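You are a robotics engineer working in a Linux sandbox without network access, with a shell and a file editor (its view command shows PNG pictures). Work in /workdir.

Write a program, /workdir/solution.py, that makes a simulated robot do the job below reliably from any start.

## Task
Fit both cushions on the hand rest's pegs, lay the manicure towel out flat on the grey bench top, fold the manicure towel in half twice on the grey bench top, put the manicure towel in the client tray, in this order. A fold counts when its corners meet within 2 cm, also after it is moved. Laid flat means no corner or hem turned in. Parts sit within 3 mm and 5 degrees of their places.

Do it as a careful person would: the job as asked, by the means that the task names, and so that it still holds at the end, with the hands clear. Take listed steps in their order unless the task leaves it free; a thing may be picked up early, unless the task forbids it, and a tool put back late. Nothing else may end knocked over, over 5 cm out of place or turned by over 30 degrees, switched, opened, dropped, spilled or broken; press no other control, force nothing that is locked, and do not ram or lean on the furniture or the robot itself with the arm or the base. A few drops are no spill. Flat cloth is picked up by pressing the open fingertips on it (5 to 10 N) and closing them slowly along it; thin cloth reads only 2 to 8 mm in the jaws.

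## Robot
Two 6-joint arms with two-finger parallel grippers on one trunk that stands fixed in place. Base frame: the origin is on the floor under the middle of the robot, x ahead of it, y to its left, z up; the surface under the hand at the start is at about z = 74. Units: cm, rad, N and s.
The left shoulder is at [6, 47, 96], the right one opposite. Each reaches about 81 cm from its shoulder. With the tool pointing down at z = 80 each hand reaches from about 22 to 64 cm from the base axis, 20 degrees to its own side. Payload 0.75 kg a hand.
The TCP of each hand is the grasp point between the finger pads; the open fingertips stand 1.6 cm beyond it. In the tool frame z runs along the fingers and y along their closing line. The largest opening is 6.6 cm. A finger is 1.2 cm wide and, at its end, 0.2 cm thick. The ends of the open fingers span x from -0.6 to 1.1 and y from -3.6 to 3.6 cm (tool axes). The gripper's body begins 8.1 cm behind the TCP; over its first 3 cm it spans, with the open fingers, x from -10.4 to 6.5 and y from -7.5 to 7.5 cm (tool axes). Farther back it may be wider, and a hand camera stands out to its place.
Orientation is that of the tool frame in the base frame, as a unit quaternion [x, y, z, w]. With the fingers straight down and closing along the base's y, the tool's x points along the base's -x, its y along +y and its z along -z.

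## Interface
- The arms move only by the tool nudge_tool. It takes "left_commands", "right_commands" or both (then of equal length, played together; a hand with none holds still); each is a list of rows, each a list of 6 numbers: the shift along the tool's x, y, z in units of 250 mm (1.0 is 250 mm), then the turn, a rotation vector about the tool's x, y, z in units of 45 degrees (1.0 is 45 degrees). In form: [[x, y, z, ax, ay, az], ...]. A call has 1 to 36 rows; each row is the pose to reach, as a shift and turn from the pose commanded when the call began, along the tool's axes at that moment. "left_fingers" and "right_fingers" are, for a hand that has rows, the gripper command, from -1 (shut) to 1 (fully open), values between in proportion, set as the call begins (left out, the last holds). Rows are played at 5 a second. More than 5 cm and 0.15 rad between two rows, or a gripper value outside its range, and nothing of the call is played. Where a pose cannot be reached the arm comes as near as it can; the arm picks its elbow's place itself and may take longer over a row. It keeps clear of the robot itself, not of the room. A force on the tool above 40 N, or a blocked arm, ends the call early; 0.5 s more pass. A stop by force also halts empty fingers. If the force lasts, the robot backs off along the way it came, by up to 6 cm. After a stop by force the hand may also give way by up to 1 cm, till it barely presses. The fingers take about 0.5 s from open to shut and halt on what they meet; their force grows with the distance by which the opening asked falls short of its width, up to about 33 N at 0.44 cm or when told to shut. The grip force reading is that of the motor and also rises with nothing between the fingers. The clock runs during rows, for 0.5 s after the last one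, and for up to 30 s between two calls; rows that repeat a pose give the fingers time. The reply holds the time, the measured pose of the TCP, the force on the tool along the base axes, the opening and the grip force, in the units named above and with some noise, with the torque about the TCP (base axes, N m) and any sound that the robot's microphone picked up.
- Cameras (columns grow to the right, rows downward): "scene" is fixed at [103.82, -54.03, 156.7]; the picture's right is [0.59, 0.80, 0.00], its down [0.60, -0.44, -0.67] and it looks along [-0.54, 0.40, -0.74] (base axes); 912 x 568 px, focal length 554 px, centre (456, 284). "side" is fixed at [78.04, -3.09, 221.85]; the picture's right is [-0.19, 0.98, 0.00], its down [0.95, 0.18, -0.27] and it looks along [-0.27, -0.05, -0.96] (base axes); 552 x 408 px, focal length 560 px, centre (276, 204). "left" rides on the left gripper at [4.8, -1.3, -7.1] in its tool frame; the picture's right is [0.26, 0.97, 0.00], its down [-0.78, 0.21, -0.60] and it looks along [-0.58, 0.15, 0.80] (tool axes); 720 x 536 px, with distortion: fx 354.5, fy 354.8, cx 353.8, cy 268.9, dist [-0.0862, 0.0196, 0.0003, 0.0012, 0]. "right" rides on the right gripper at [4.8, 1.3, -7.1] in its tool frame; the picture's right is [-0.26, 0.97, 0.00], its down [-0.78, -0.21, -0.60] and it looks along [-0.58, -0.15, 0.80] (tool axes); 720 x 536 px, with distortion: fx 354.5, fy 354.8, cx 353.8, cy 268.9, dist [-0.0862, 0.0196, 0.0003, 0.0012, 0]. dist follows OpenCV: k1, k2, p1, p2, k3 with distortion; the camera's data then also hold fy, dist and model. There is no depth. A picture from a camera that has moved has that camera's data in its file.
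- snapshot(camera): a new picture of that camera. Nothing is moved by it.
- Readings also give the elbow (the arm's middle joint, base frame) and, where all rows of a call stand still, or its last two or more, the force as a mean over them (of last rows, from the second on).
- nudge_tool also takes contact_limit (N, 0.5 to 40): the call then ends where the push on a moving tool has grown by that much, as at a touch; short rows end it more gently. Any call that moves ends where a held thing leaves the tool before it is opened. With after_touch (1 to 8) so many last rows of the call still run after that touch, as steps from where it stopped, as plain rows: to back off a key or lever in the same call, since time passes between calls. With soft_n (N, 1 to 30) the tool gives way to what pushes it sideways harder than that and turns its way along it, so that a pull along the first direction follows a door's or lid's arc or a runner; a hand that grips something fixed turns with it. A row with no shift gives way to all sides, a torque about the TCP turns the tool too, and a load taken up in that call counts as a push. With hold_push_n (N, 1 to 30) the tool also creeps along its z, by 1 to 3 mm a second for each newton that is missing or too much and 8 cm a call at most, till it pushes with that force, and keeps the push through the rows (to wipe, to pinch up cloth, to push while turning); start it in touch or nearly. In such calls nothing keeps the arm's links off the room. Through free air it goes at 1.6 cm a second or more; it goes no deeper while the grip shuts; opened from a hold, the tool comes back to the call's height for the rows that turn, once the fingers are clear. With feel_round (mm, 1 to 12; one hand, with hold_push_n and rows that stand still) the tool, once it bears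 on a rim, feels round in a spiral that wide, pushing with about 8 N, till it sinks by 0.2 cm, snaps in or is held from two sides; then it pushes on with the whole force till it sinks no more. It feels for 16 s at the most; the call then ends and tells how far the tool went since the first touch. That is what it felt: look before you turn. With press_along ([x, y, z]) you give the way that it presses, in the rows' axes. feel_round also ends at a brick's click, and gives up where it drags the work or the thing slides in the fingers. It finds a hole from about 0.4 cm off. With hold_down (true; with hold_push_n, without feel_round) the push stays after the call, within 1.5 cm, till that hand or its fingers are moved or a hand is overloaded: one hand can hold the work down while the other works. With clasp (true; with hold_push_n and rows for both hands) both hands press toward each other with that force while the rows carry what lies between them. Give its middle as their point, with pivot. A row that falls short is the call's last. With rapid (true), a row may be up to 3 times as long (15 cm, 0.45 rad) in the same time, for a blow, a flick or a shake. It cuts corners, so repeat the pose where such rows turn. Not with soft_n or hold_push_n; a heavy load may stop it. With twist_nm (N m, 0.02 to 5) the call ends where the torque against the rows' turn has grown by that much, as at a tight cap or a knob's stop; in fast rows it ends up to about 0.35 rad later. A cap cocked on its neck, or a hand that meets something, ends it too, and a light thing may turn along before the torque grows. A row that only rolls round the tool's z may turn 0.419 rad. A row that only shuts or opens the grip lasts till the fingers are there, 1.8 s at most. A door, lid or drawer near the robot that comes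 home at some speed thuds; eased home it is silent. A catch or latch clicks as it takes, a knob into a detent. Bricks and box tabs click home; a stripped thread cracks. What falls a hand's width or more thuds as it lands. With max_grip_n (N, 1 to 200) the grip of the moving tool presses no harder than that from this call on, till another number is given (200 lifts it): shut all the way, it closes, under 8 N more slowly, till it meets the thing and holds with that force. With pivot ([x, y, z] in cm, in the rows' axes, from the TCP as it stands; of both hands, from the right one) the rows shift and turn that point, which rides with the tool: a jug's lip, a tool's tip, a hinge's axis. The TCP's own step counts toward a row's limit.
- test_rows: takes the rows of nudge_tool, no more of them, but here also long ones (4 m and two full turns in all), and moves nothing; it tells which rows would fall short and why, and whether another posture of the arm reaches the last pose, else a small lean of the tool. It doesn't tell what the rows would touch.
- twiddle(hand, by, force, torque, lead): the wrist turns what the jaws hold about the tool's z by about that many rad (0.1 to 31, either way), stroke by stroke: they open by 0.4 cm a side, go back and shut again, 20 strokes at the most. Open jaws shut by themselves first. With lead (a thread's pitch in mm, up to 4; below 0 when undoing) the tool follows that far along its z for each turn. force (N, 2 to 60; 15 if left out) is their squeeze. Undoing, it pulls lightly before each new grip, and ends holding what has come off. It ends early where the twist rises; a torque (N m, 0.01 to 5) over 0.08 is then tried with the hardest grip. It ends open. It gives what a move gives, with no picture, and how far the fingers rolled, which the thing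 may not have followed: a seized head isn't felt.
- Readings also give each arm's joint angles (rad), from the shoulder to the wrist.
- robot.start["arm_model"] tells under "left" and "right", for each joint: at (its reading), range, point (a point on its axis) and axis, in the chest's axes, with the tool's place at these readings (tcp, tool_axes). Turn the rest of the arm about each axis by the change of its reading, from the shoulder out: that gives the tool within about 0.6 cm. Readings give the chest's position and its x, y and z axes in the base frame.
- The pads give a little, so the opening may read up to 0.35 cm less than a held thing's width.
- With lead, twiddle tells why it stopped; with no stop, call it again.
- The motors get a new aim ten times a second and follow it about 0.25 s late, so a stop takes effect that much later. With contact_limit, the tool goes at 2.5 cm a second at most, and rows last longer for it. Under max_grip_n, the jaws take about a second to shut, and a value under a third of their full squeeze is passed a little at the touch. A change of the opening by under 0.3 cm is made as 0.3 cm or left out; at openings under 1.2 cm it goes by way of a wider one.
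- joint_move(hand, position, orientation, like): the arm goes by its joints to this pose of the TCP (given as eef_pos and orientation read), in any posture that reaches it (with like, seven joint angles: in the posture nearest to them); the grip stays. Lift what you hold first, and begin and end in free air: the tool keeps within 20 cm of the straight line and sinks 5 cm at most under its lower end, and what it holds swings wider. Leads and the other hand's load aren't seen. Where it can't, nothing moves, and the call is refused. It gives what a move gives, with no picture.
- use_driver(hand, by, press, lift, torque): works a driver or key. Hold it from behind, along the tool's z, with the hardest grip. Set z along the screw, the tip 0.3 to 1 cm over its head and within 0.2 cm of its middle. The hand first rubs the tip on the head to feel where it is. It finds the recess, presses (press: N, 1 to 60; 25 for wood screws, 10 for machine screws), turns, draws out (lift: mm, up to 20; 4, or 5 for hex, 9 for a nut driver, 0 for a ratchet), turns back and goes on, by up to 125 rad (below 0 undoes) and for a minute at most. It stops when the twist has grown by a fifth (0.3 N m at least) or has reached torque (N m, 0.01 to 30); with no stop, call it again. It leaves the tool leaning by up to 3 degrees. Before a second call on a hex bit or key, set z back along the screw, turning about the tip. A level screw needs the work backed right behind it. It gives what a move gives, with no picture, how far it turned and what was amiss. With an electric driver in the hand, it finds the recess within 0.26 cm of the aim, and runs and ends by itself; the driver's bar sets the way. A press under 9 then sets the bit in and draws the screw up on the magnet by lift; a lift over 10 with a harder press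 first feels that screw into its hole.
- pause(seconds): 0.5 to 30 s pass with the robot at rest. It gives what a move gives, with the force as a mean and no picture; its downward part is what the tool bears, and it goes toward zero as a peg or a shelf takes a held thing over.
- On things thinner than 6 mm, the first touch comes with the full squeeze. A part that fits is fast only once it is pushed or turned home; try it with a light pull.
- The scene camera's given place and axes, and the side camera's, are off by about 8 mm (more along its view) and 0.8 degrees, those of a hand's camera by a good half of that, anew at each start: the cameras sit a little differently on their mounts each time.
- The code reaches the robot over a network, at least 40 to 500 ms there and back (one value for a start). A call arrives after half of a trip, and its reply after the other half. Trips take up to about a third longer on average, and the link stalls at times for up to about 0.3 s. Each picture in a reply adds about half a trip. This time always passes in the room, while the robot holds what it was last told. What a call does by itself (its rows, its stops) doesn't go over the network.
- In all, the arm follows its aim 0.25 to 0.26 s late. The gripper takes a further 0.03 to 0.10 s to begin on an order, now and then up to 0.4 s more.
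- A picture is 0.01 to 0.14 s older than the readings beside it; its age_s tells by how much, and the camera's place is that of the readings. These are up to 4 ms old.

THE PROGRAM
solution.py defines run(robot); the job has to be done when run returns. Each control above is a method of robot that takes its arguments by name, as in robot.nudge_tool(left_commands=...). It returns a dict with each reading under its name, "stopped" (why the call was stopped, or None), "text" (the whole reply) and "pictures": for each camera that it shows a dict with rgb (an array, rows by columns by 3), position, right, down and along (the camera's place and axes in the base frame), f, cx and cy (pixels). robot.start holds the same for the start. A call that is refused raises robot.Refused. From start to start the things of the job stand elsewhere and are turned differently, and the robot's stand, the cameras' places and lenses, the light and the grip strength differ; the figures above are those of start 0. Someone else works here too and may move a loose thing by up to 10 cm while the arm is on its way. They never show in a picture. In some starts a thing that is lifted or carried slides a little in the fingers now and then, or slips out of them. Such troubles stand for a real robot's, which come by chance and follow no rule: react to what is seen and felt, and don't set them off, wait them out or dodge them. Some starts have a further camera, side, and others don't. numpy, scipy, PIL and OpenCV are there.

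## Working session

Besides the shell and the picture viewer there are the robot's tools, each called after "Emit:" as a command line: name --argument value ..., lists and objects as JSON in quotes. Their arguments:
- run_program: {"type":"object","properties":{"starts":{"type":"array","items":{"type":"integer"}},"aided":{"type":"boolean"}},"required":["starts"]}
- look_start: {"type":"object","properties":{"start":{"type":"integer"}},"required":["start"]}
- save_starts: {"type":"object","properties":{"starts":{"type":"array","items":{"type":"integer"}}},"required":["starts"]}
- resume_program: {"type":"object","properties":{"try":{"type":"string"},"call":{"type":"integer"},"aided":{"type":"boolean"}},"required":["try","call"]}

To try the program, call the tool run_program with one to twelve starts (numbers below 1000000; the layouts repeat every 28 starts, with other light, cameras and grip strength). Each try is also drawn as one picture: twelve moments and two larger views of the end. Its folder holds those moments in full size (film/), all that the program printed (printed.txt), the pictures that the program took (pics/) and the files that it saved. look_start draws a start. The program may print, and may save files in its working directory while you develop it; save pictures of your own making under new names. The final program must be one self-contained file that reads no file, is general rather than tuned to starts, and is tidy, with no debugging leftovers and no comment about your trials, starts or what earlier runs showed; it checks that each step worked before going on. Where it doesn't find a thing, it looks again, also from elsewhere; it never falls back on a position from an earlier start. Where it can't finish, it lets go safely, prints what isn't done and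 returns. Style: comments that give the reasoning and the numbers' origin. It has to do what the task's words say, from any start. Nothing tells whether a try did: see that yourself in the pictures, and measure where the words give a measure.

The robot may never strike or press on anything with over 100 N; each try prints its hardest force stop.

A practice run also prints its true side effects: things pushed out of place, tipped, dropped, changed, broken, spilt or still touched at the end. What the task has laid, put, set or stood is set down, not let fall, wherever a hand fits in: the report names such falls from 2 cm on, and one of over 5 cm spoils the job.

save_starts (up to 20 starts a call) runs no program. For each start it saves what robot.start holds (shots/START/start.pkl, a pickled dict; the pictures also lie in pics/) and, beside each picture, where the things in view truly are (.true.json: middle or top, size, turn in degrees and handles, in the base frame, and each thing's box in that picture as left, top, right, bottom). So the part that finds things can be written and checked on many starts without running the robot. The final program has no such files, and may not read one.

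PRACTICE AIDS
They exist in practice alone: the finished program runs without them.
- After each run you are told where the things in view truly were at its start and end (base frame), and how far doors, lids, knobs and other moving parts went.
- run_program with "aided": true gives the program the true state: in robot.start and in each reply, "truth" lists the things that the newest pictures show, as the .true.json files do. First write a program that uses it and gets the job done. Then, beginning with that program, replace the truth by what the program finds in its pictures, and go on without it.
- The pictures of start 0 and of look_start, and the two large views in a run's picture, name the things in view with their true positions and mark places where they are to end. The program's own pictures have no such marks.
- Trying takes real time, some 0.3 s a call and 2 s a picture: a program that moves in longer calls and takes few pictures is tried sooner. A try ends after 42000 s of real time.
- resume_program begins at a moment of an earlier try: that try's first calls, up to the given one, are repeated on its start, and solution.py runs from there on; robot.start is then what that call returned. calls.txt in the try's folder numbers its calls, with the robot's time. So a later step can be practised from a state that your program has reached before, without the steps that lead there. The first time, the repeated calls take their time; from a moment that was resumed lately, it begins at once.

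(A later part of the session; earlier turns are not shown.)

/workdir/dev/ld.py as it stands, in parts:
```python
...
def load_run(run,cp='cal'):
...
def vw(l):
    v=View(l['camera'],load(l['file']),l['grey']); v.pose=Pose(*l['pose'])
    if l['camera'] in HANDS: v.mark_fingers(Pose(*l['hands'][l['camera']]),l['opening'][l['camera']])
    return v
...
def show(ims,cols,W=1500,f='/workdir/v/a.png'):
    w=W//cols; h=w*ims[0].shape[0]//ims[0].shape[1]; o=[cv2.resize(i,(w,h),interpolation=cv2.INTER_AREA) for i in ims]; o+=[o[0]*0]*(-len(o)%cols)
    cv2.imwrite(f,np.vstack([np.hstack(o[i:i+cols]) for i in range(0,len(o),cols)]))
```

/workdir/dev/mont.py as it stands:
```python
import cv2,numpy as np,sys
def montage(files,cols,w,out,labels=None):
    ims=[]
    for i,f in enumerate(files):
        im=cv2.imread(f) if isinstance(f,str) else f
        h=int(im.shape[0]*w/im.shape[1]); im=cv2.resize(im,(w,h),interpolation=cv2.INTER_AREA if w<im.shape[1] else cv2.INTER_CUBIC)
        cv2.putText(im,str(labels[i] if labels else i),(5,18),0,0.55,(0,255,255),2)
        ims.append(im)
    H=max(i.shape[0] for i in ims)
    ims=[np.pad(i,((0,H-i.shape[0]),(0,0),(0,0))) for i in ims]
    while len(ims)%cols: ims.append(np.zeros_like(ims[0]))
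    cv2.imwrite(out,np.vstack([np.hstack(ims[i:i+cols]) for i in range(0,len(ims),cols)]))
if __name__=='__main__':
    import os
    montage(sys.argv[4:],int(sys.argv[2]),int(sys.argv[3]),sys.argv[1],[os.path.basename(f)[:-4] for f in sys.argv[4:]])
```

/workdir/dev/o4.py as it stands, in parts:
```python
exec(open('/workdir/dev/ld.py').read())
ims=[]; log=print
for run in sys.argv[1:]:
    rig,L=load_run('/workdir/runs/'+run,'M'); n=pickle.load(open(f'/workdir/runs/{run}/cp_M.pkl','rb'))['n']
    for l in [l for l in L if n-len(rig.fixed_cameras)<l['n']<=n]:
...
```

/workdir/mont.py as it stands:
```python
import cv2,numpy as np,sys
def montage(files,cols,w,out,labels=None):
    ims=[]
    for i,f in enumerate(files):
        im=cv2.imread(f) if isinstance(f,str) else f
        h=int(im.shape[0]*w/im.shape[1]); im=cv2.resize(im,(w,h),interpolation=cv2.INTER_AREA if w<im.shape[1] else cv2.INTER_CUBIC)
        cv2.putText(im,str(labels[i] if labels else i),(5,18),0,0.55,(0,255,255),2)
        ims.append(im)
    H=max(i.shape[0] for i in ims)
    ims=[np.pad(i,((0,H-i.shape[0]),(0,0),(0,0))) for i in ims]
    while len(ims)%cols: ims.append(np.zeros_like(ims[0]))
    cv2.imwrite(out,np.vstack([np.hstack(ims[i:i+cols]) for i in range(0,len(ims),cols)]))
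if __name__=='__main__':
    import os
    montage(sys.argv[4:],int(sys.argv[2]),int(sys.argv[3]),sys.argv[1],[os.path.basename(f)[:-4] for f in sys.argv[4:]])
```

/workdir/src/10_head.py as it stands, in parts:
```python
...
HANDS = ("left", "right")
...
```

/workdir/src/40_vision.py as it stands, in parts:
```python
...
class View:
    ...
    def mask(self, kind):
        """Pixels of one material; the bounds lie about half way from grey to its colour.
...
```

```bash
cd /workdir; for r in 077_start1 077_start5 077_start26; do echo == $r; cut -c1-190 runs/$r/log.txt | sed -n '/checkpoint cush/,/^Traceback/p' | grep -v "^  press \|^  shut\|^tray\|route\|spotted\|wall\|slid"; done
```

```text
== 077_start1
== checkpoint cush call 97
heap right [ 38. -20.]
fetched n120 t202 w430 jaws 6.60 6.60 | (33.1 8.9 0.1) (27.7 -0.2 0.2) (42.4 3.7 0.1) (33.4 9.1 0.1) open 0.21 top 7.2 D 0.36 15.21 10.58 10.50 10.66 10.91
heap left [32.  7.]
hang n138 t238 w700 jaws 0.36 6.60 | (34.7 -18.5 41.6) (30.4 -20.6 46.0) (36.1 -22.3 35.3) (36.8 -18.5 31.0) open 0.14 top 53.1 D 10.81 12.24 6.50 5.78 7.49 16.44
trailed n141 t246 w810 jaws 0.36 6.60 | (34.4 36.2 0.5) (38.2 34.1 0.5) (43.4 25.3 0.1) (37.4 31.6 1.3) open 0.19 top 6.0 D 5.55 10.23 4.34 8.78 14.14 2.74
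trail 0 [43.27 26.47] 19.7
 tip left [43.87 26.4 ] -81
hang n174 t313 w1356 jaws 0.30 6.57 | (32.9 -14.3 4.0) (31.4 -18.9 26.7) (34.1 -18.8 49.8) (29.2 -15.4 13.0) open 0.1 top 49.8
trailed n177 t321 w1410 jaws 0.26 6.57 | (34.0 5.9 0.8) (23.1 28.1 0.1) (38.5 43.8 0.4) (35.0 17.2 2.5) open 0.36 top 4.8
trail 1 [32.58  6.82] 37.0
 tip left [32.38  6.31] -106
hang n197 t362 w1573 jaws 0.33 6.57 | (33.8 -17.2 49.7) (33.6 -22.9 16.2) (28.3 -14.7 6.3) (36.9 -15.3 25.7) open 0.09 top 50.1
trailed n200 t371 w1614 jaws 0.33 6.57 | (36.9 43.3 0.8) (35.5 12.9 0.1) (31.5 11.9 0.4) (36.1 28.9 1.2) open 0.35 top 4.6 D 14.43 4.13 30.44 17.63 31.86 16.05
trail 2 [30.6  12.42] 31.9
 tip left [30.92 12.3 ] -89
hang n220 t411 w1793 jaws 0.26 6.57 | (35.6 -12.1 11.1) (37.4 -17.3 48.8) (40.7 -15.1 44.8) (42.4 -15.1 18.2) open 0.11 top 49.3 D 10.28 5.63 38.10 26.65 34.22 31.08
trailed n223 t420 w1837 jaws 0.30 6.57 | (37.3 21.6 0.1) (36.8 46.1 0.3) (41.1 39.6 0.1) (39.5 17.6 1.6) open 0.31 top 7.0 D 4.81 7.80 24.51 22.11 18.40 28.66
trail 3 [32.12 16.27] 27.8
 tip left [29.27 15.71] -110
hang n242 t461 w2015 jaws 0.30 6.57 | (30.5 -17.5 38.4) (38.2 -20.9 9.5) (33.4 -14.7 10.6) (38.0 -20.9 43.2) open 0.11 top 49.9
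trailed n245 t469 w2059 jaws 0.30 6.57 | (47.1 36.5 0.3) (22.3 8.4 1.3) (34.4 12.2 0.2) (32.4 41.7 0.1) open 0.44 top 3.6
trail 4 [22.83  9.58] 36.4
 tip right [22.93  9.2 ] -117
== checkpoint diag call 256
  stretch 35.15 0.12 [  9.8 -19.5   9.8] [8.5 8.5 5.5] [0.3, 0.26]
  stretch 36.82 0.10 [ 10.6 -18.9   9.5] [8.6 8.4 5. ] [0.3, 0.26]
  stretch 38.22 0.35 [  9.7 -19.4   8.1] [8.4 9.6 4.9] [0.3, 0.26]
  stretch 39.35 0.87 [  8.3 -22.4   8. ] [ 8.7 13.3  5.6] [0.3, 0.26]
  eased 39.14
  up n264 t510 w2312 jaws 0.30 0.26 | (42.2 2.8 28.5) (30.2 -31.0 38.4) (30.9 -20.4 20.2) (32.2 11.7 29.5) open 0.31 top 39.0
  lay start n269 t521 w2372 jaws 0.30 0.26 | (63.4 2.3 17.7) (50.9 -30.9 24.4) (52.4 -20.5 5.8) (53.7 10.5 17.1) open 0.31 top 25.3
  laid n272 t527 w2408 jaws 0.30 0.26 | (38.8 4.8 0.5) (24.5 -30.3 2.4) (40.3 -19.2 0.2) (27.5 10.4 0.1) open 0.45 top 3.2
  flaps scene [(array([13.85, -8.92]), -24), (array([12.28, 15.21]), 33)]
  flaps side [(array([13.64, -9.4 ]), -27), (array([12.03, 14.87]), 33)]
== checkpoint M call 274
  hem right [-4.93  1.35] 110 0.009 0.85
  hem left [-4.93  1.35] -110 0.337 0.31
upper left
 tip left [38.47  5.61] 26
adjacent n291 t559 w2594 jaws 0.26 0.26 | (37.4 3.7 1.9) (24.2 -29.6 2.3) (40.5 -19.3 0.2) (24.4 9.1 0.1) open 0.46 top 3.1
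  stretch 33.18 0.96 [ 11.1 -31.7   9.1] [ 7.  21.5  5.3] [0.26, 0.26]
  eased 33.02
  up n296 t569 w2646 jaws 0.26 0.26 | (31.8 3.6 38.2) (30.6 -27.7 37.3) (31.8 -28.2 15.3) (30.7 9.9 16.6) open 0.12 top 38.2
  lay start n301 t579 w2703 jaws 0.26 0.26 | (23.0 1.8 25.2) (21.4 -29.2 24.3) (23.9 -29.8 2.6) (21.9 8.3 3.7) open 0.13 top 25.2
  laid n304 t584 w2735 jaws 0.26 0.26 | (45.4 1.3 5.4) (43.8 -29.3 5.2) (24.5 -30.0 0.5) (29.9 6.3 0.9) open 0.71 top 5.6
  patch [ 36.46 -11.27] 2.9 [25.07 36.33] 1148 [-2.84 -1.21 -0.03  2.19  2.7 ] flaw 2.75
sheet None n311 t593 w2759 jaws 6.60 6.57 | (50.0 3.2 0.7) (51.9 -28.8 0.2) (24.6 -30.0 0.5) (29.9 6.3 1.1) open 0.81 top 3.3
== checkpoint rough0 call 311
  patch [ 39.63 -10.25] -3.1 [27.6  39.79] 441 [-3.75 -3.12 -0.44  0.47  0.73] flaw 3.59
  patch [ 44.67 -10.37] 14.2 [27.6  39.79] 145 [-1.02 -0.82  0.02  0.83  0.87] flaw 0.86
  patch [37.94 -9.47] 2.0 [27.6  39.79] 178 [-0.08 -0.05  0.    0.04  0.11] flaw 0.07
  pinched n331 t628 w2884 jaws 0.40 0.26 | (48.6 6.1 0.1) (50.3 -29.5 0.1) (26.8 -30.1 0.1) (28.9 6.3 0.1) open 0.75 top 3.1
  stretch 34.10 0.82 [ 13.9 -21.1   6.5] [10.6 10.2  3.7] [0.4, 0.23]
  eased 33.89
  up n336 t637 w2923 jaws 0.40 0.23 | (36.3 11.3 9.6) (38.6 -26.1 5.2) (36.6 -29.2 25.8) (36.2 8.2 26.9) open 0.14 top 29.5
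  lay start n341 t647 w2966 jaws 0.40 0.23 | (57.6 9.9 3.8) (58.1 -26.4 0.1) (56.5 -29.4 20.0) (56.3 6.7 19.5) open 0.14 top 23.6
  laid n344 t652 w2988 jaws 0.36 0.23 | (52.1 10.1 0.1) (55.5 -26.9 0.1) (31.7 -29.2 0.6) (31.1 7.6 0.4) open 0.79 top 3.3
  down n346 t655 w3002 jaws 0.36 0.23 | (52.1 10.2 0.1) (55.5 -26.8 0.2) (32.6 -29.2 0.1) (32.6 7.9 0.1) open 0.78 top 2.1
  patch [36.36 -7.29] 4.4 [27.31 38.73] 1039 [-3.46 -2.31 -0.06  0.35  0.53] flaw 3.39
sheet None n355 t667 w3052 jaws 6.57 6.60 | (48.3 9.7 0.1) (50.9 -25.8 0.1) (23.5 -28.1 0.4) (25.0 9.3 0.3) open 0.92 top 1.6
== checkpoint rough1 call 355
  patch [38.19 -7.85] -1.8 [27.6  39.79] 483 [-2.47 -1.78 -0.11  0.7   2.05] flaw 2.31
  patch [39.86 -7.37] 3.5 [27.6  39.79] 211 [-2.24 -1.9  -0.    0.83  1.17] flaw 1.94
  patch [35.38 -6.76] 6.1 [27.6  39.79] 146 [-0.07 -0.04 -0.01  0.05  0.07] flaw 0.05
  pinched n375 t701 w3173 jaws 0.20 0.26 | (46.0 10.3 0.1) (49.1 -26.3 0.1) (25.6 -27.9 0.0) (27.9 9.6 0.0) open 0.83 top 3.2
  stretch 37.10 0.80 [ 12.5 -22.2   6.9] [11.6 10.7  2.6] [0.2, 0.23]
  eased 36.84
  up n380 t710 w3214 jaws 0.20 0.23 | (38.7 10.8 11.1) (38.6 -26.7 5.6) (36.5 -30.7 26.0) (35.7 6.2 27.4) open 0.12 top 31.2
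  lay start n385 t720 w3259 jaws 0.20 0.23 | (58.6 9.4 5.1) (58.7 -26.6 0.1) (56.2 -30.8 20.0) (54.8 4.9 21.2) open 0.12 top 25.2
  laid n388 t726 w3284 jaws 0.20 0.23 | (50.4 10.3 1.3) (55.2 -27.0 0.1) (31.8 -30.8 0.6) (30.8 6.1 2.0) open 0.75 top 4.3
  down n390 t728 w3299 jaws 0.20 0.23 | (50.3 10.3 1.3) (55.2 -27.0 0.2) (32.7 -30.8 0.1) (32.2 6.5 0.5) open 0.75 top 3.5
  patch [ 37.28 -10.48] 3.8 [27.53 39.73] 1150 [-3.98 -1.99 -0.01  0.28  0.39] flaw 3.73
sheet None n399 t741 w3349 jaws 6.60 6.60 | (49.3 9.1 0.6) (51.9 -29.7 0.1) (24.3 -31.7 0.4) (27.7 5.4 0.7) open 0.93 top 1.8
== checkpoint rough2 call 399
  patch [ 38.27 -10.85] 0.6 [27.6  39.81] 535 [-3.61 -3.07  0.03  0.6   0.66] flaw 3.52
  patch [ 32.84 -14.2 ] -30.4 [27.6  39.81] 120 [-0.67 -0.52  0.03  0.71  0.94] flaw 0.65
  patch [ 36.87 -10.51] 5.0 [27.6  39.81] 235 [-0.31 -0.28  0.01  0.15  0.21] flaw 0.29
  pinched n421 t777 w3485 jaws 0.23 0.26 | (47.2 9.9 0.6) (49.5 -28.6 0.3) (26.5 -31.5 0.1) (28.1 5.5 0.7) open 0.82 top 2.2
  stretch 37.26 0.49 [ 14.9 -21.5   6.8] [11.3 10.3  3.4] [0.23, 0.23]
  stretch 38.34 1.06 [ 13.7 -23.3   6.4] [11.3 13.1  2.8] [0.23, 0.23]
  eased 37.93
  up n427 t787 w3534 jaws 0.23 0.23 | (40.9 13.7 16.1) (37.1 -23.1 8.4) (36.3 -31.2 26.2) (33.9 5.6 22.0) open 0.19 top 29.4
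  lay start n432 t797 w3594 jaws 0.23 0.23 | (60.5 12.7 9.0) (56.4 -23.8 1.8) (55.8 -31.3 20.3) (54.2 5.2 16.0) open 0.15 top 23.5
  laid n435 t802 w3627 jaws 0.23 0.23 | (46.3 10.0 2.6) (51.9 -23.3 0.3) (31.8 -31.1 0.6) (34.1 4.8 0.1) open 0.6 top 3.3
  down n437 t805 w3650 jaws 0.23 0.23 | (46.2 10.0 2.6) (51.7 -23.3 0.3) (32.6 -31.2 0.1) (34.6 4.5 0.1) open 0.56 top 2.6
  patch [ 33.88 -10.01] 0.2 [23.57 39.09] 1311 [-7.87 -6.39 -0.13  0.4   2.21] flaw 7.83
Traceback (most recent call last):
== 077_start5
== checkpoint cush call 271
heap right [ 52. -18.]
fetched n294 t368 w781 jaws 6.60 6.60 | (50.1 7.0 0.1) (37.8 -3.2 3.0) (41.0 5.6 1.2) (49.3 -6.9 0.5) open 0.19 top 7.2
heap left [41.  3.]
hang n312 t398 w958 jaws 0.66 6.60 | (38.6 -16.2 20.5) (39.3 -16.5 31.3) (39.8 -13.9 42.7) (48.9 -13.6 29.7) open 0.1 top 51.2
trailed n315 t405 w1008 jaws 0.68 6.60 | (46.2 18.2 0.1) (28.6 34.0 2.6) (36.4 41.8 0.9) (48.8 30.1 0.1) open 0.34 top 4.4
trail 0 [46.45 18.36] 26.2
 tip left [46.82 19.02] -64
hang n348 t462 w1298 jaws 0.26 6.58 | (39.2 -15.8 50.3) (32.9 -17.7 14.6) (44.2 -12.5 4.3) (41.5 -19.8 23.5) open 0.1 top 50.3
trailed n351 t470 w1335 jaws 0.26 6.58 | (43.9 42.5 1.3) (30.7 22.6 0.1) (49.7 8.9 2.6) (34.7 24.8 2.4) open 0.42 top 3.3 D 19.98 23.56 23.91 21.86 34.12 5.11
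trail 1 [51.79 11.62] 34.1
 tip left [51.05  7.91] -85
hang n370 t504 w1470 jaws 0.24 6.58 | (42.1 -10.8 3.7) (43.0 -12.5 25.6) (37.7 -13.8 51.5) (43.8 -12.2 15.0) open 0.08 top 51.5
trailed n373 t511 w1509 jaws 0.22 6.58 | (48.6 6.2 0.8) (41.9 22.2 0.9) (43.6 42.7 2.8) (37.8 12.0 1.8) open 0.32 top 3.8
trail 2 [48.68  6.86] 37.6
 tip right [49.5   6.22] -51
== checkpoint diag call 386
  stretch 36.76 0.25 [ 12.  -16.5   8.1] [12.7 11.   9.9] [0.22, 0.31]
  stretch 38.25 0.41 [ 12.3 -18.1   9.8] [12.5 12.   8.9] [0.24, 0.31]
  stretch 39.47 0.85 [ 12.8 -19.5   9.1] [12.  14.1  8.7] [0.24, 0.31]
  eased 39.19
  up n393 t546 w1712 jaws 0.24 0.31 | (36.7 -27.4 39.5) (29.4 -3.2 25.8) (39.1 10.1 37.8) (28.9 -12.4 22.2) open 0.27 top 39.6
  lay start n398 t555 w1765 jaws 0.24 0.31 | (56.3 -26.9 25.6) (48.9 -0.4 10.3) (58.0 10.5 26.3) (48.6 -12.1 8.0) open 0.26 top 26.3
  laid n401 t560 w1807 jaws 0.22 0.29 | (30.0 -27.2 2.9) (32.5 -2.2 0.1) (32.3 10.4 2.9) (26.5 -15.7 0.5) open 0.25 top 3.3
  flaps scene []
  flaps side []
== checkpoint M call 403
OVER the towel's flaps are not to be seen
over n404 t560 w1813 jaws 0.22 0.29 | (30.0 -27.2 2.9) (32.5 -2.2 0.1) (32.2 10.4 2.9) (26.5 -15.7 0.5) open 0.25 top 3.3
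Traceback (most recent call last):
== 077_start26
== checkpoint cush call 98
heap right [ 39. -21.]
fetched n121 t180 w430 jaws 6.61 6.53 | (34.4 7.9 0.3) (36.3 -1.5 2.1) (51.0 2.8 0.1) (39.9 9.9 0.1) open 0.2 top 7.5 D 5.86 15.45 9.76 13.18 17.37 12.12
heap left [40.  7.]
hang n139 t213 w676 jaws 0.43 6.53 | (42.4 -18.8 42.0) (36.2 -18.1 42.4) (45.2 -20.3 38.6) (41.4 -16.0 32.6) open 0.12 top 52.8 D 9.86 10.01 6.25 8.30 4.65 11.29
trailed n142 t220 w727 jaws 0.43 6.53 | (37.5 33.8 0.4) (38.1 32.0 2.0) (47.5 24.6 0.5) (34.7 36.1 0.1) open 0.18 top 7.0 D 3.64 12.06 2.48 17.21 13.59 5.66
trail 0 [47.82 24.14] 16.9
 tip left [47.88 25.21] -102
hang n175 t288 w1142 jaws 0.25 6.61 | (39.4 -16.8 12.3) (36.6 -21.4 37.0) (38.5 -17.3 43.4) (45.2 -18.5 17.0) open 0.1 top 49.4
trailed n178 t295 w1200 jaws 0.25 6.61 | (27.1 11.2 -1.1) (36.7 27.5 0.6) (38.5 34.6 1.7) (46.5 12.9 2.0) open 0.43 top 3.3
trail 1 [27.29  9.11] 33.4
 tip left [26.14 12.26] -135
hang n198 t337 w1355 jaws 0.31 6.61 | (41.2 -17.0 50.3) (46.0 -7.0 15.1) (34.8 -16.6 4.8) (37.3 -17.7 28.6) open 0.1 top 50.8
trailed n201 t344 w1395 jaws 0.31 6.61 | (44.1 39.3 0.1) (42.2 19.1 0.1) (28.9 6.2 0.7) (40.6 25.7 0.6) open 0.39 top 3.8
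trail 2 [26.85  5.25] 36.7
 tip right [26.51  6.71] -123
== checkpoint diag call 213
  stretch 33.45 0.30 [ 11.6 -21.2   8.8] [8.3 6.5 2.6] [0.31, 0.25]
  stretch 34.70 0.70 [ 11.3 -21.5   8.6] [10.1 10.3  4.4] [0.32, 0.25]
  stretch 35.84 1.21 [ 11.1 -24.1   8.4] [ 9.6 13.1  5. ] [0.32, 0.25]
  eased 35.45
  up n220 t381 w1579 jaws 0.32 0.25 | (40.2 -0.7 36.2) (35.4 -19.1 16.6) (36.5 -34.4 37.2) (41.3 -5.3 25.7) open 0.17 top 37.9
  lay start n225 t391 w1625 jaws 0.32 0.25 | (59.3 -0.8 24.7) (55.0 -19.4 2.8) (55.9 -34.3 23.5) (61.0 -5.3 12.1) open 0.16 top 25.6
  laid n228 t396 w1652 jaws 0.32 0.23 | (33.2 -0.4 0.1) (44.5 -17.2 0.1) (29.4 -33.9 2.0) (39.1 -3.8 1.3) open 0.41 top 3.5
  flaps scene [(array([14.77, -3.01]), -21)]
  flaps side [(array([14.62, -3.32]), -19)]
== checkpoint M call 230
upper right
 tip right [ 45.04 -15.52] -17
adjacent n246 t425 w1840 jaws 0.31 0.25 | (32.9 0.1 0.1) (43.2 -15.4 0.1) (31.0 -33.5 0.1) (38.5 -2.0 0.7) open 0.41 top 3.5
  stretch 21.82 0.26 [ 10.3 -18.5   7.3] [11.9  8.   7.3] [0.31, 0.25]
  stretch 23.25 0.48 [ 12.  -20.4   8. ] [10.3 10.6  7.3] [0.31, 0.27]
  stretch 24.16 1.22 [  9.7 -24.3   7.3] [ 9.5 14.3  6.4] [0.32, 0.29]
  eased 23.90
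  up n253 t436 w1913 jaws 0.31 0.27 | (40.1 -5.7 37.7) (39.7 -26.7 34.8) (39.0 -28.0 13.5) (37.7 -16.0 29.5) open 0.16 top 38.9
hang n258 t445 w1959 jaws 0.31 6.55 | (41.2 -16.4 50.3) (45.4 -11.5 16.1) (37.6 -17.0 5.3) (34.5 -17.5 29.8) open 0.1 top 50.9
trailed n261 t452 w1994 jaws 0.31 6.55 | (44.1 39.8 0.1) (42.5 18.7 0.1) (38.2 6.3 0.1) (34.1 26.4 2.5) open 0.26 top 4.1
trail 2 [37.93  5.6 ] 34.4
 tip left [37.59  6.04] -81
hang n280 t487 w2106 jaws 0.20 6.55 | (36.2 -7.1 4.7) (33.4 -19.5 26.7) (39.1 -16.5 49.1) (38.5 -23.3 14.9) open 0.1 top 50.2
trailed n283 t494 w2155 jaws 0.20 6.55 | (30.5 0.0 0.1) (44.5 22.7 1.3) (41.9 38.0 0.5) (41.3 18.4 0.1) open 0.32 top 3.9 D 21.34 15.54 26.70 19.61 39.68 5.49
trail 3 [30.72 -0.77] 41.5
 tip right [30.53  0.09] -87
  stretch 39.02 0.32 [ 11.1 -19.1   9.3] [9.6 7.9 4.1] [0.2, 0.29]
  stretch 40.29 0.70 [ 10.5 -22.1   8.6] [9.1 9.6 2.4] [0.2, 0.29]
  stretch 41.43 1.21 [ 11.1 -24.8   7.1] [ 8.  12.2  2.6] [0.2, 0.29]
  eased 40.96
  up n301 t530 w2359 jaws 0.20 0.29 | (35.6 -39.1 38.0) (38.0 -6.9 20.8) (37.9 2.4 35.9) (35.7 -21.9 21.6) open 0.15 top 38.0
  lay start n306 t540 w2425 jaws 0.20 0.27 | (54.7 -38.9 24.3) (57.3 -6.7 6.9) (57.0 2.1 23.8) (55.0 -21.8 7.6) open 0.15 top 25.4
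  laid n309 t545 w2463 jaws 0.20 0.25 | (28.1 -38.7 2.6) (42.3 -5.6 1.5) (30.8 2.4 0.5) (42.5 -20.8 0.1) open 0.38 top 3.3
  flaps scene [(array([12.34, -4.2 ]), -19), (array([11.79, 12.37]), 34)]
  flaps side [(array([11.96, 11.95]), 32), (array([11.54, -5.17]), -25)]
== checkpoint M call 311
  hem right [-4.29 -2.28] 128 0.010 0.96
  hem left [-4.29 -2.28] -120 0.067 0.12
upper left
OVER the towel's tip is not where it should be
over n318 t554 w2517 jaws 6.55 0.25 | (26.5 -34.8 2.8) (25.2 -23.3 -23.9) (21.4 -23.1 -35.1) (28.9 -17.9 -6.1) open 0.08 top 2.8
Traceback (most recent call last):
```

```bash
cd /workdir; ls runs/077_start1/pics/*.png | sed 's/.*\///' | sort -n | tr '\n' ' '; cat > dev/top.py <<'P'
# rectified views of all scene (or given cameras) looks of a run between call numbers
exec(open('/workdir/dev/ld.py').read())
run,cams,a,b=sys.argv[1],sys.argv[2].split(','),int(sys.argv[3]),int(sys.argv[4]); cols=int(sys.argv[5]) if len(sys.argv)>5 else 5
rig,L=load_run('/workdir/runs/'+run,'cush'); ims=[]
for l in L:
    if l['camera'] in cams and a<=l['n']<=b:
        im=cv2.imread(l['file'])
        if l['camera'] in('scene','side'):
            v=vw(l); n,lab,st,_=cv2.connectedComponentsWithStats(v.mask('towel'))
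            if n>1:
                x,y,w,h,_=st[1+st[1:,4].argmax()]; w2=int(max(w,h*4/3)*1.2+30)
                im=cv2.getRectSubPix(im,(w2,w2*3//4),(float(x+w/2),float(y+h/2)))
        im=cv2.resize(np.clip(im*1.25,0,255).astype(np.uint8),(480,360),interpolation=cv2.INTER_CUBIC); cv2.putText(im,'%d %s'%(l['n'],l['camera']),(4,22),0,.8,(0,255,255),2); ims.append(im)
show(ims,cols,1750)
P
python3 dev/top.py 077_start1 scene 170 445 6
```

```text
000_left.png 000_right.png 000_scene.png 000_side.png 003_left.png 006_left.png 008_left.png 011_left.png 013_left.png 016_left.png 018_left.png 020_left.png 023_left.png 028_right.png 031_right.png 033_right.png 036_right.png 038_right.png 041_scene.png 042_side.png 043_scene.png 045_left.png 048_left.png 050_left.png 057_left.png 064_left.png 065_scene.png 071_left.png 077_left.png 080_left.png 081_scene.png 083_left.png 086_left.png 088_left.png 095_left.png 100_left.png 101_scene.png 107_left.png 112_left.png 115_left.png 117_scene.png 118_scene.png 119_scene.png 122_right.png 144_scene.png 145_scene.png 148_left.png 164_scene.png 166_right.png 167_scene.png 168_scene.png 170_right.png 173_scene.png 181_right.png 182_scene.png 187_left.png 203_scene.png 205_right.png 206_scene.png 211_left.png 228_scene.png 230_right.png 231_scene.png 236_left.png 252_scene.png 254_right.png 255_scene.png 260_left.png 275_scene.png 277_right.png 278_scene.png 280_right.png 298_scene.png 303_scene.png 306_scene.png 307_scene.png 308_side.png 314_left.png 326_scene.png 331_scene.png 336_scene.png 339_scene.png 344_left.png 345_right.png 346_scene.png 367_scene.png 372_scene.png 377_scene.png 380_scene.png 382_scene.png 389_left.png 390_right.png 391_scene.png 411_scene.png 416_scene.png 421_scene.png 424_scene.png 426_scene.png 433_left.png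 434_right.png 435_scene.png 457_scene.png 463_scene.png 468_scene.png 471_scene.png 473_scene.png 480_left.png 481_right.png 
```

View /workdir/v/a.png

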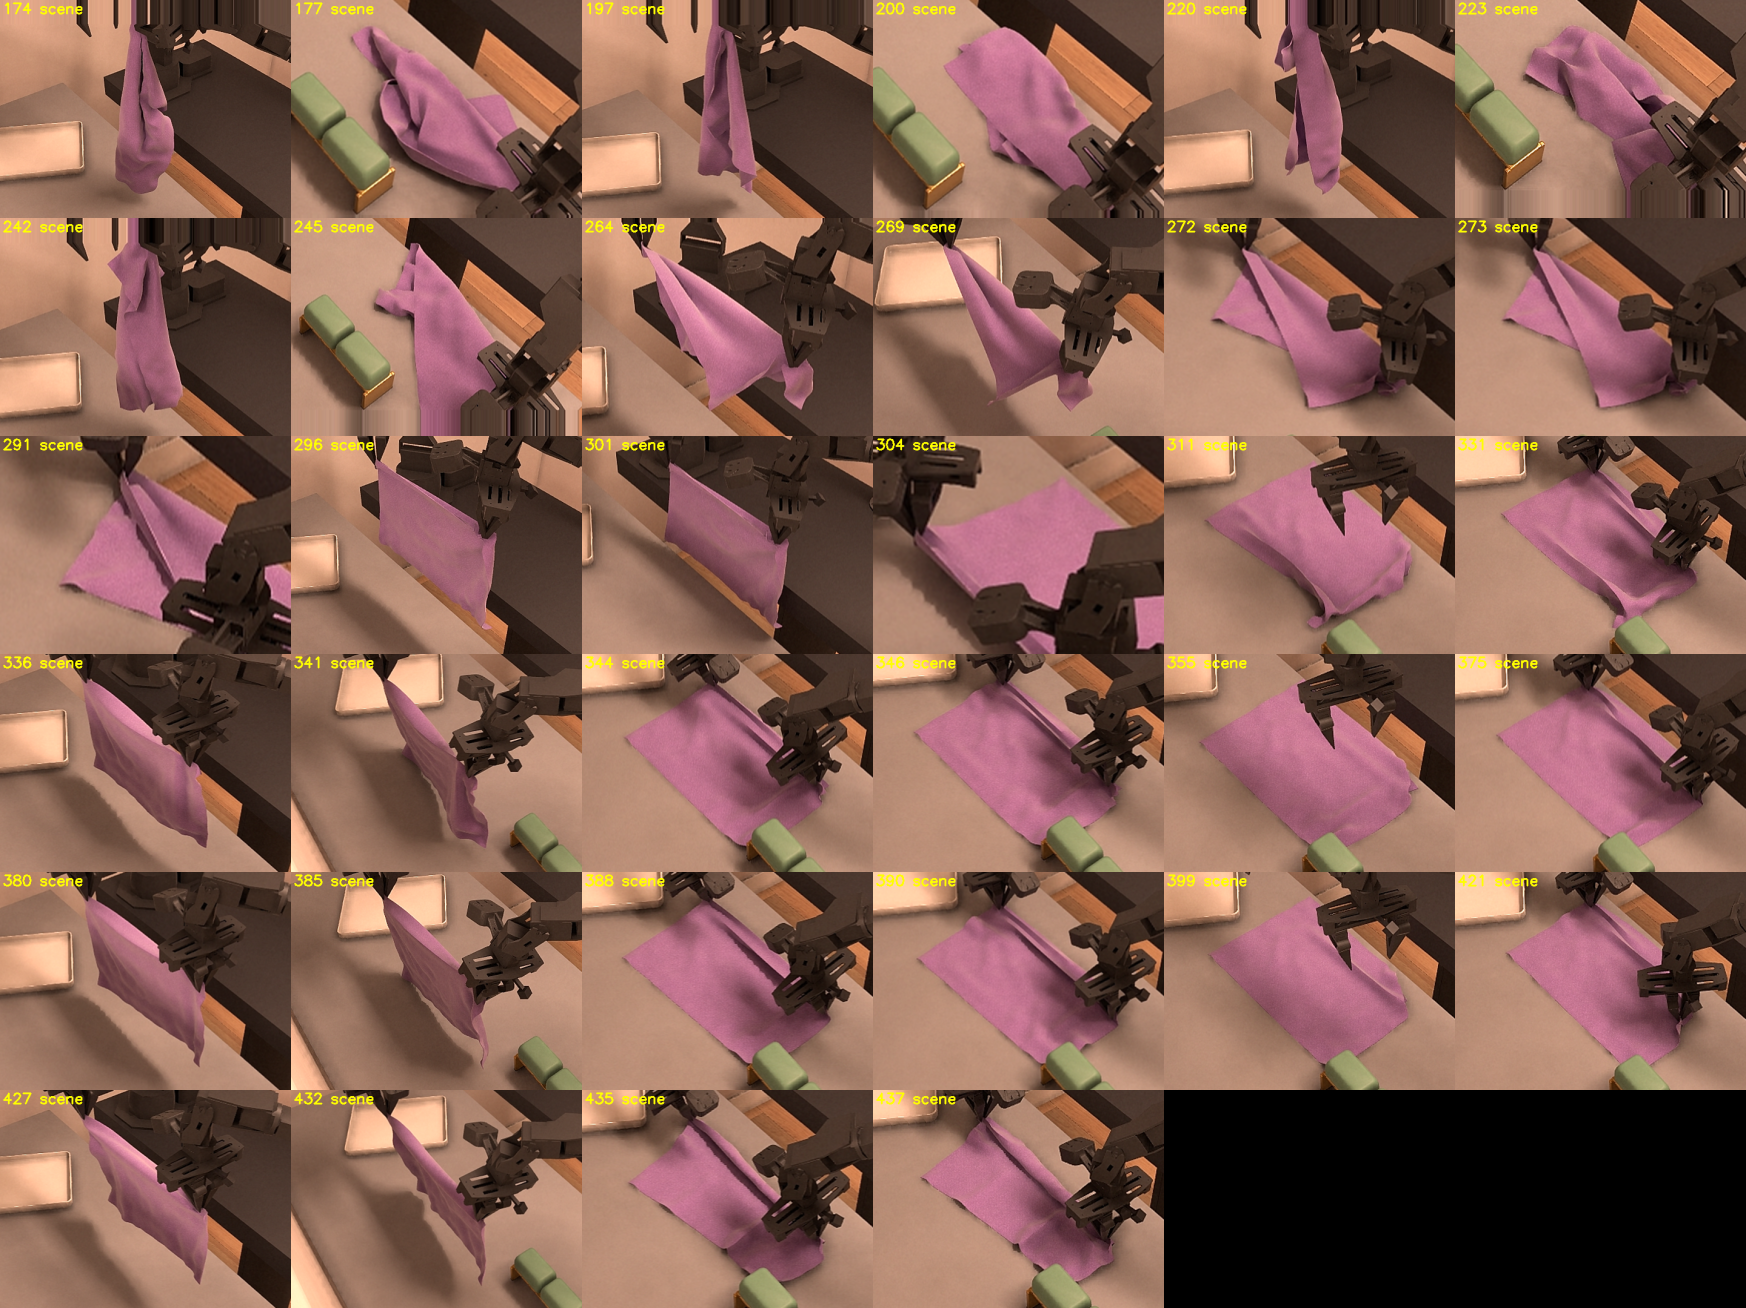

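```bash
cd /workdir; python3 dev/top.py 077_start1 left,right 138 445 5; cp v/a.png v/b.png; python3 - <<'P'
exec(open('/workdir/dev/ld.py').read())
rig,L=load_run('/workdir/runs/077_start1','cush')
print([(l['n'],l['camera']) for l in L if l['camera'] in HANDS and l['n']>137])
P
```

```text
[(140, 'right'), (144, 'right'), (154, 'right'), (160, 'left'), (176, 'right'), (182, 'left'), (199, 'right'), (205, 'left'), (222, 'right'), (228, 'left'), (244, 'right'), (247, 'right'), (280, 'left'), (309, 'left'), (310, 'right'), (353, 'left'), (354, 'right'), (397, 'left'), (398, 'right'), (444, 'left'), (445, 'right')]
```

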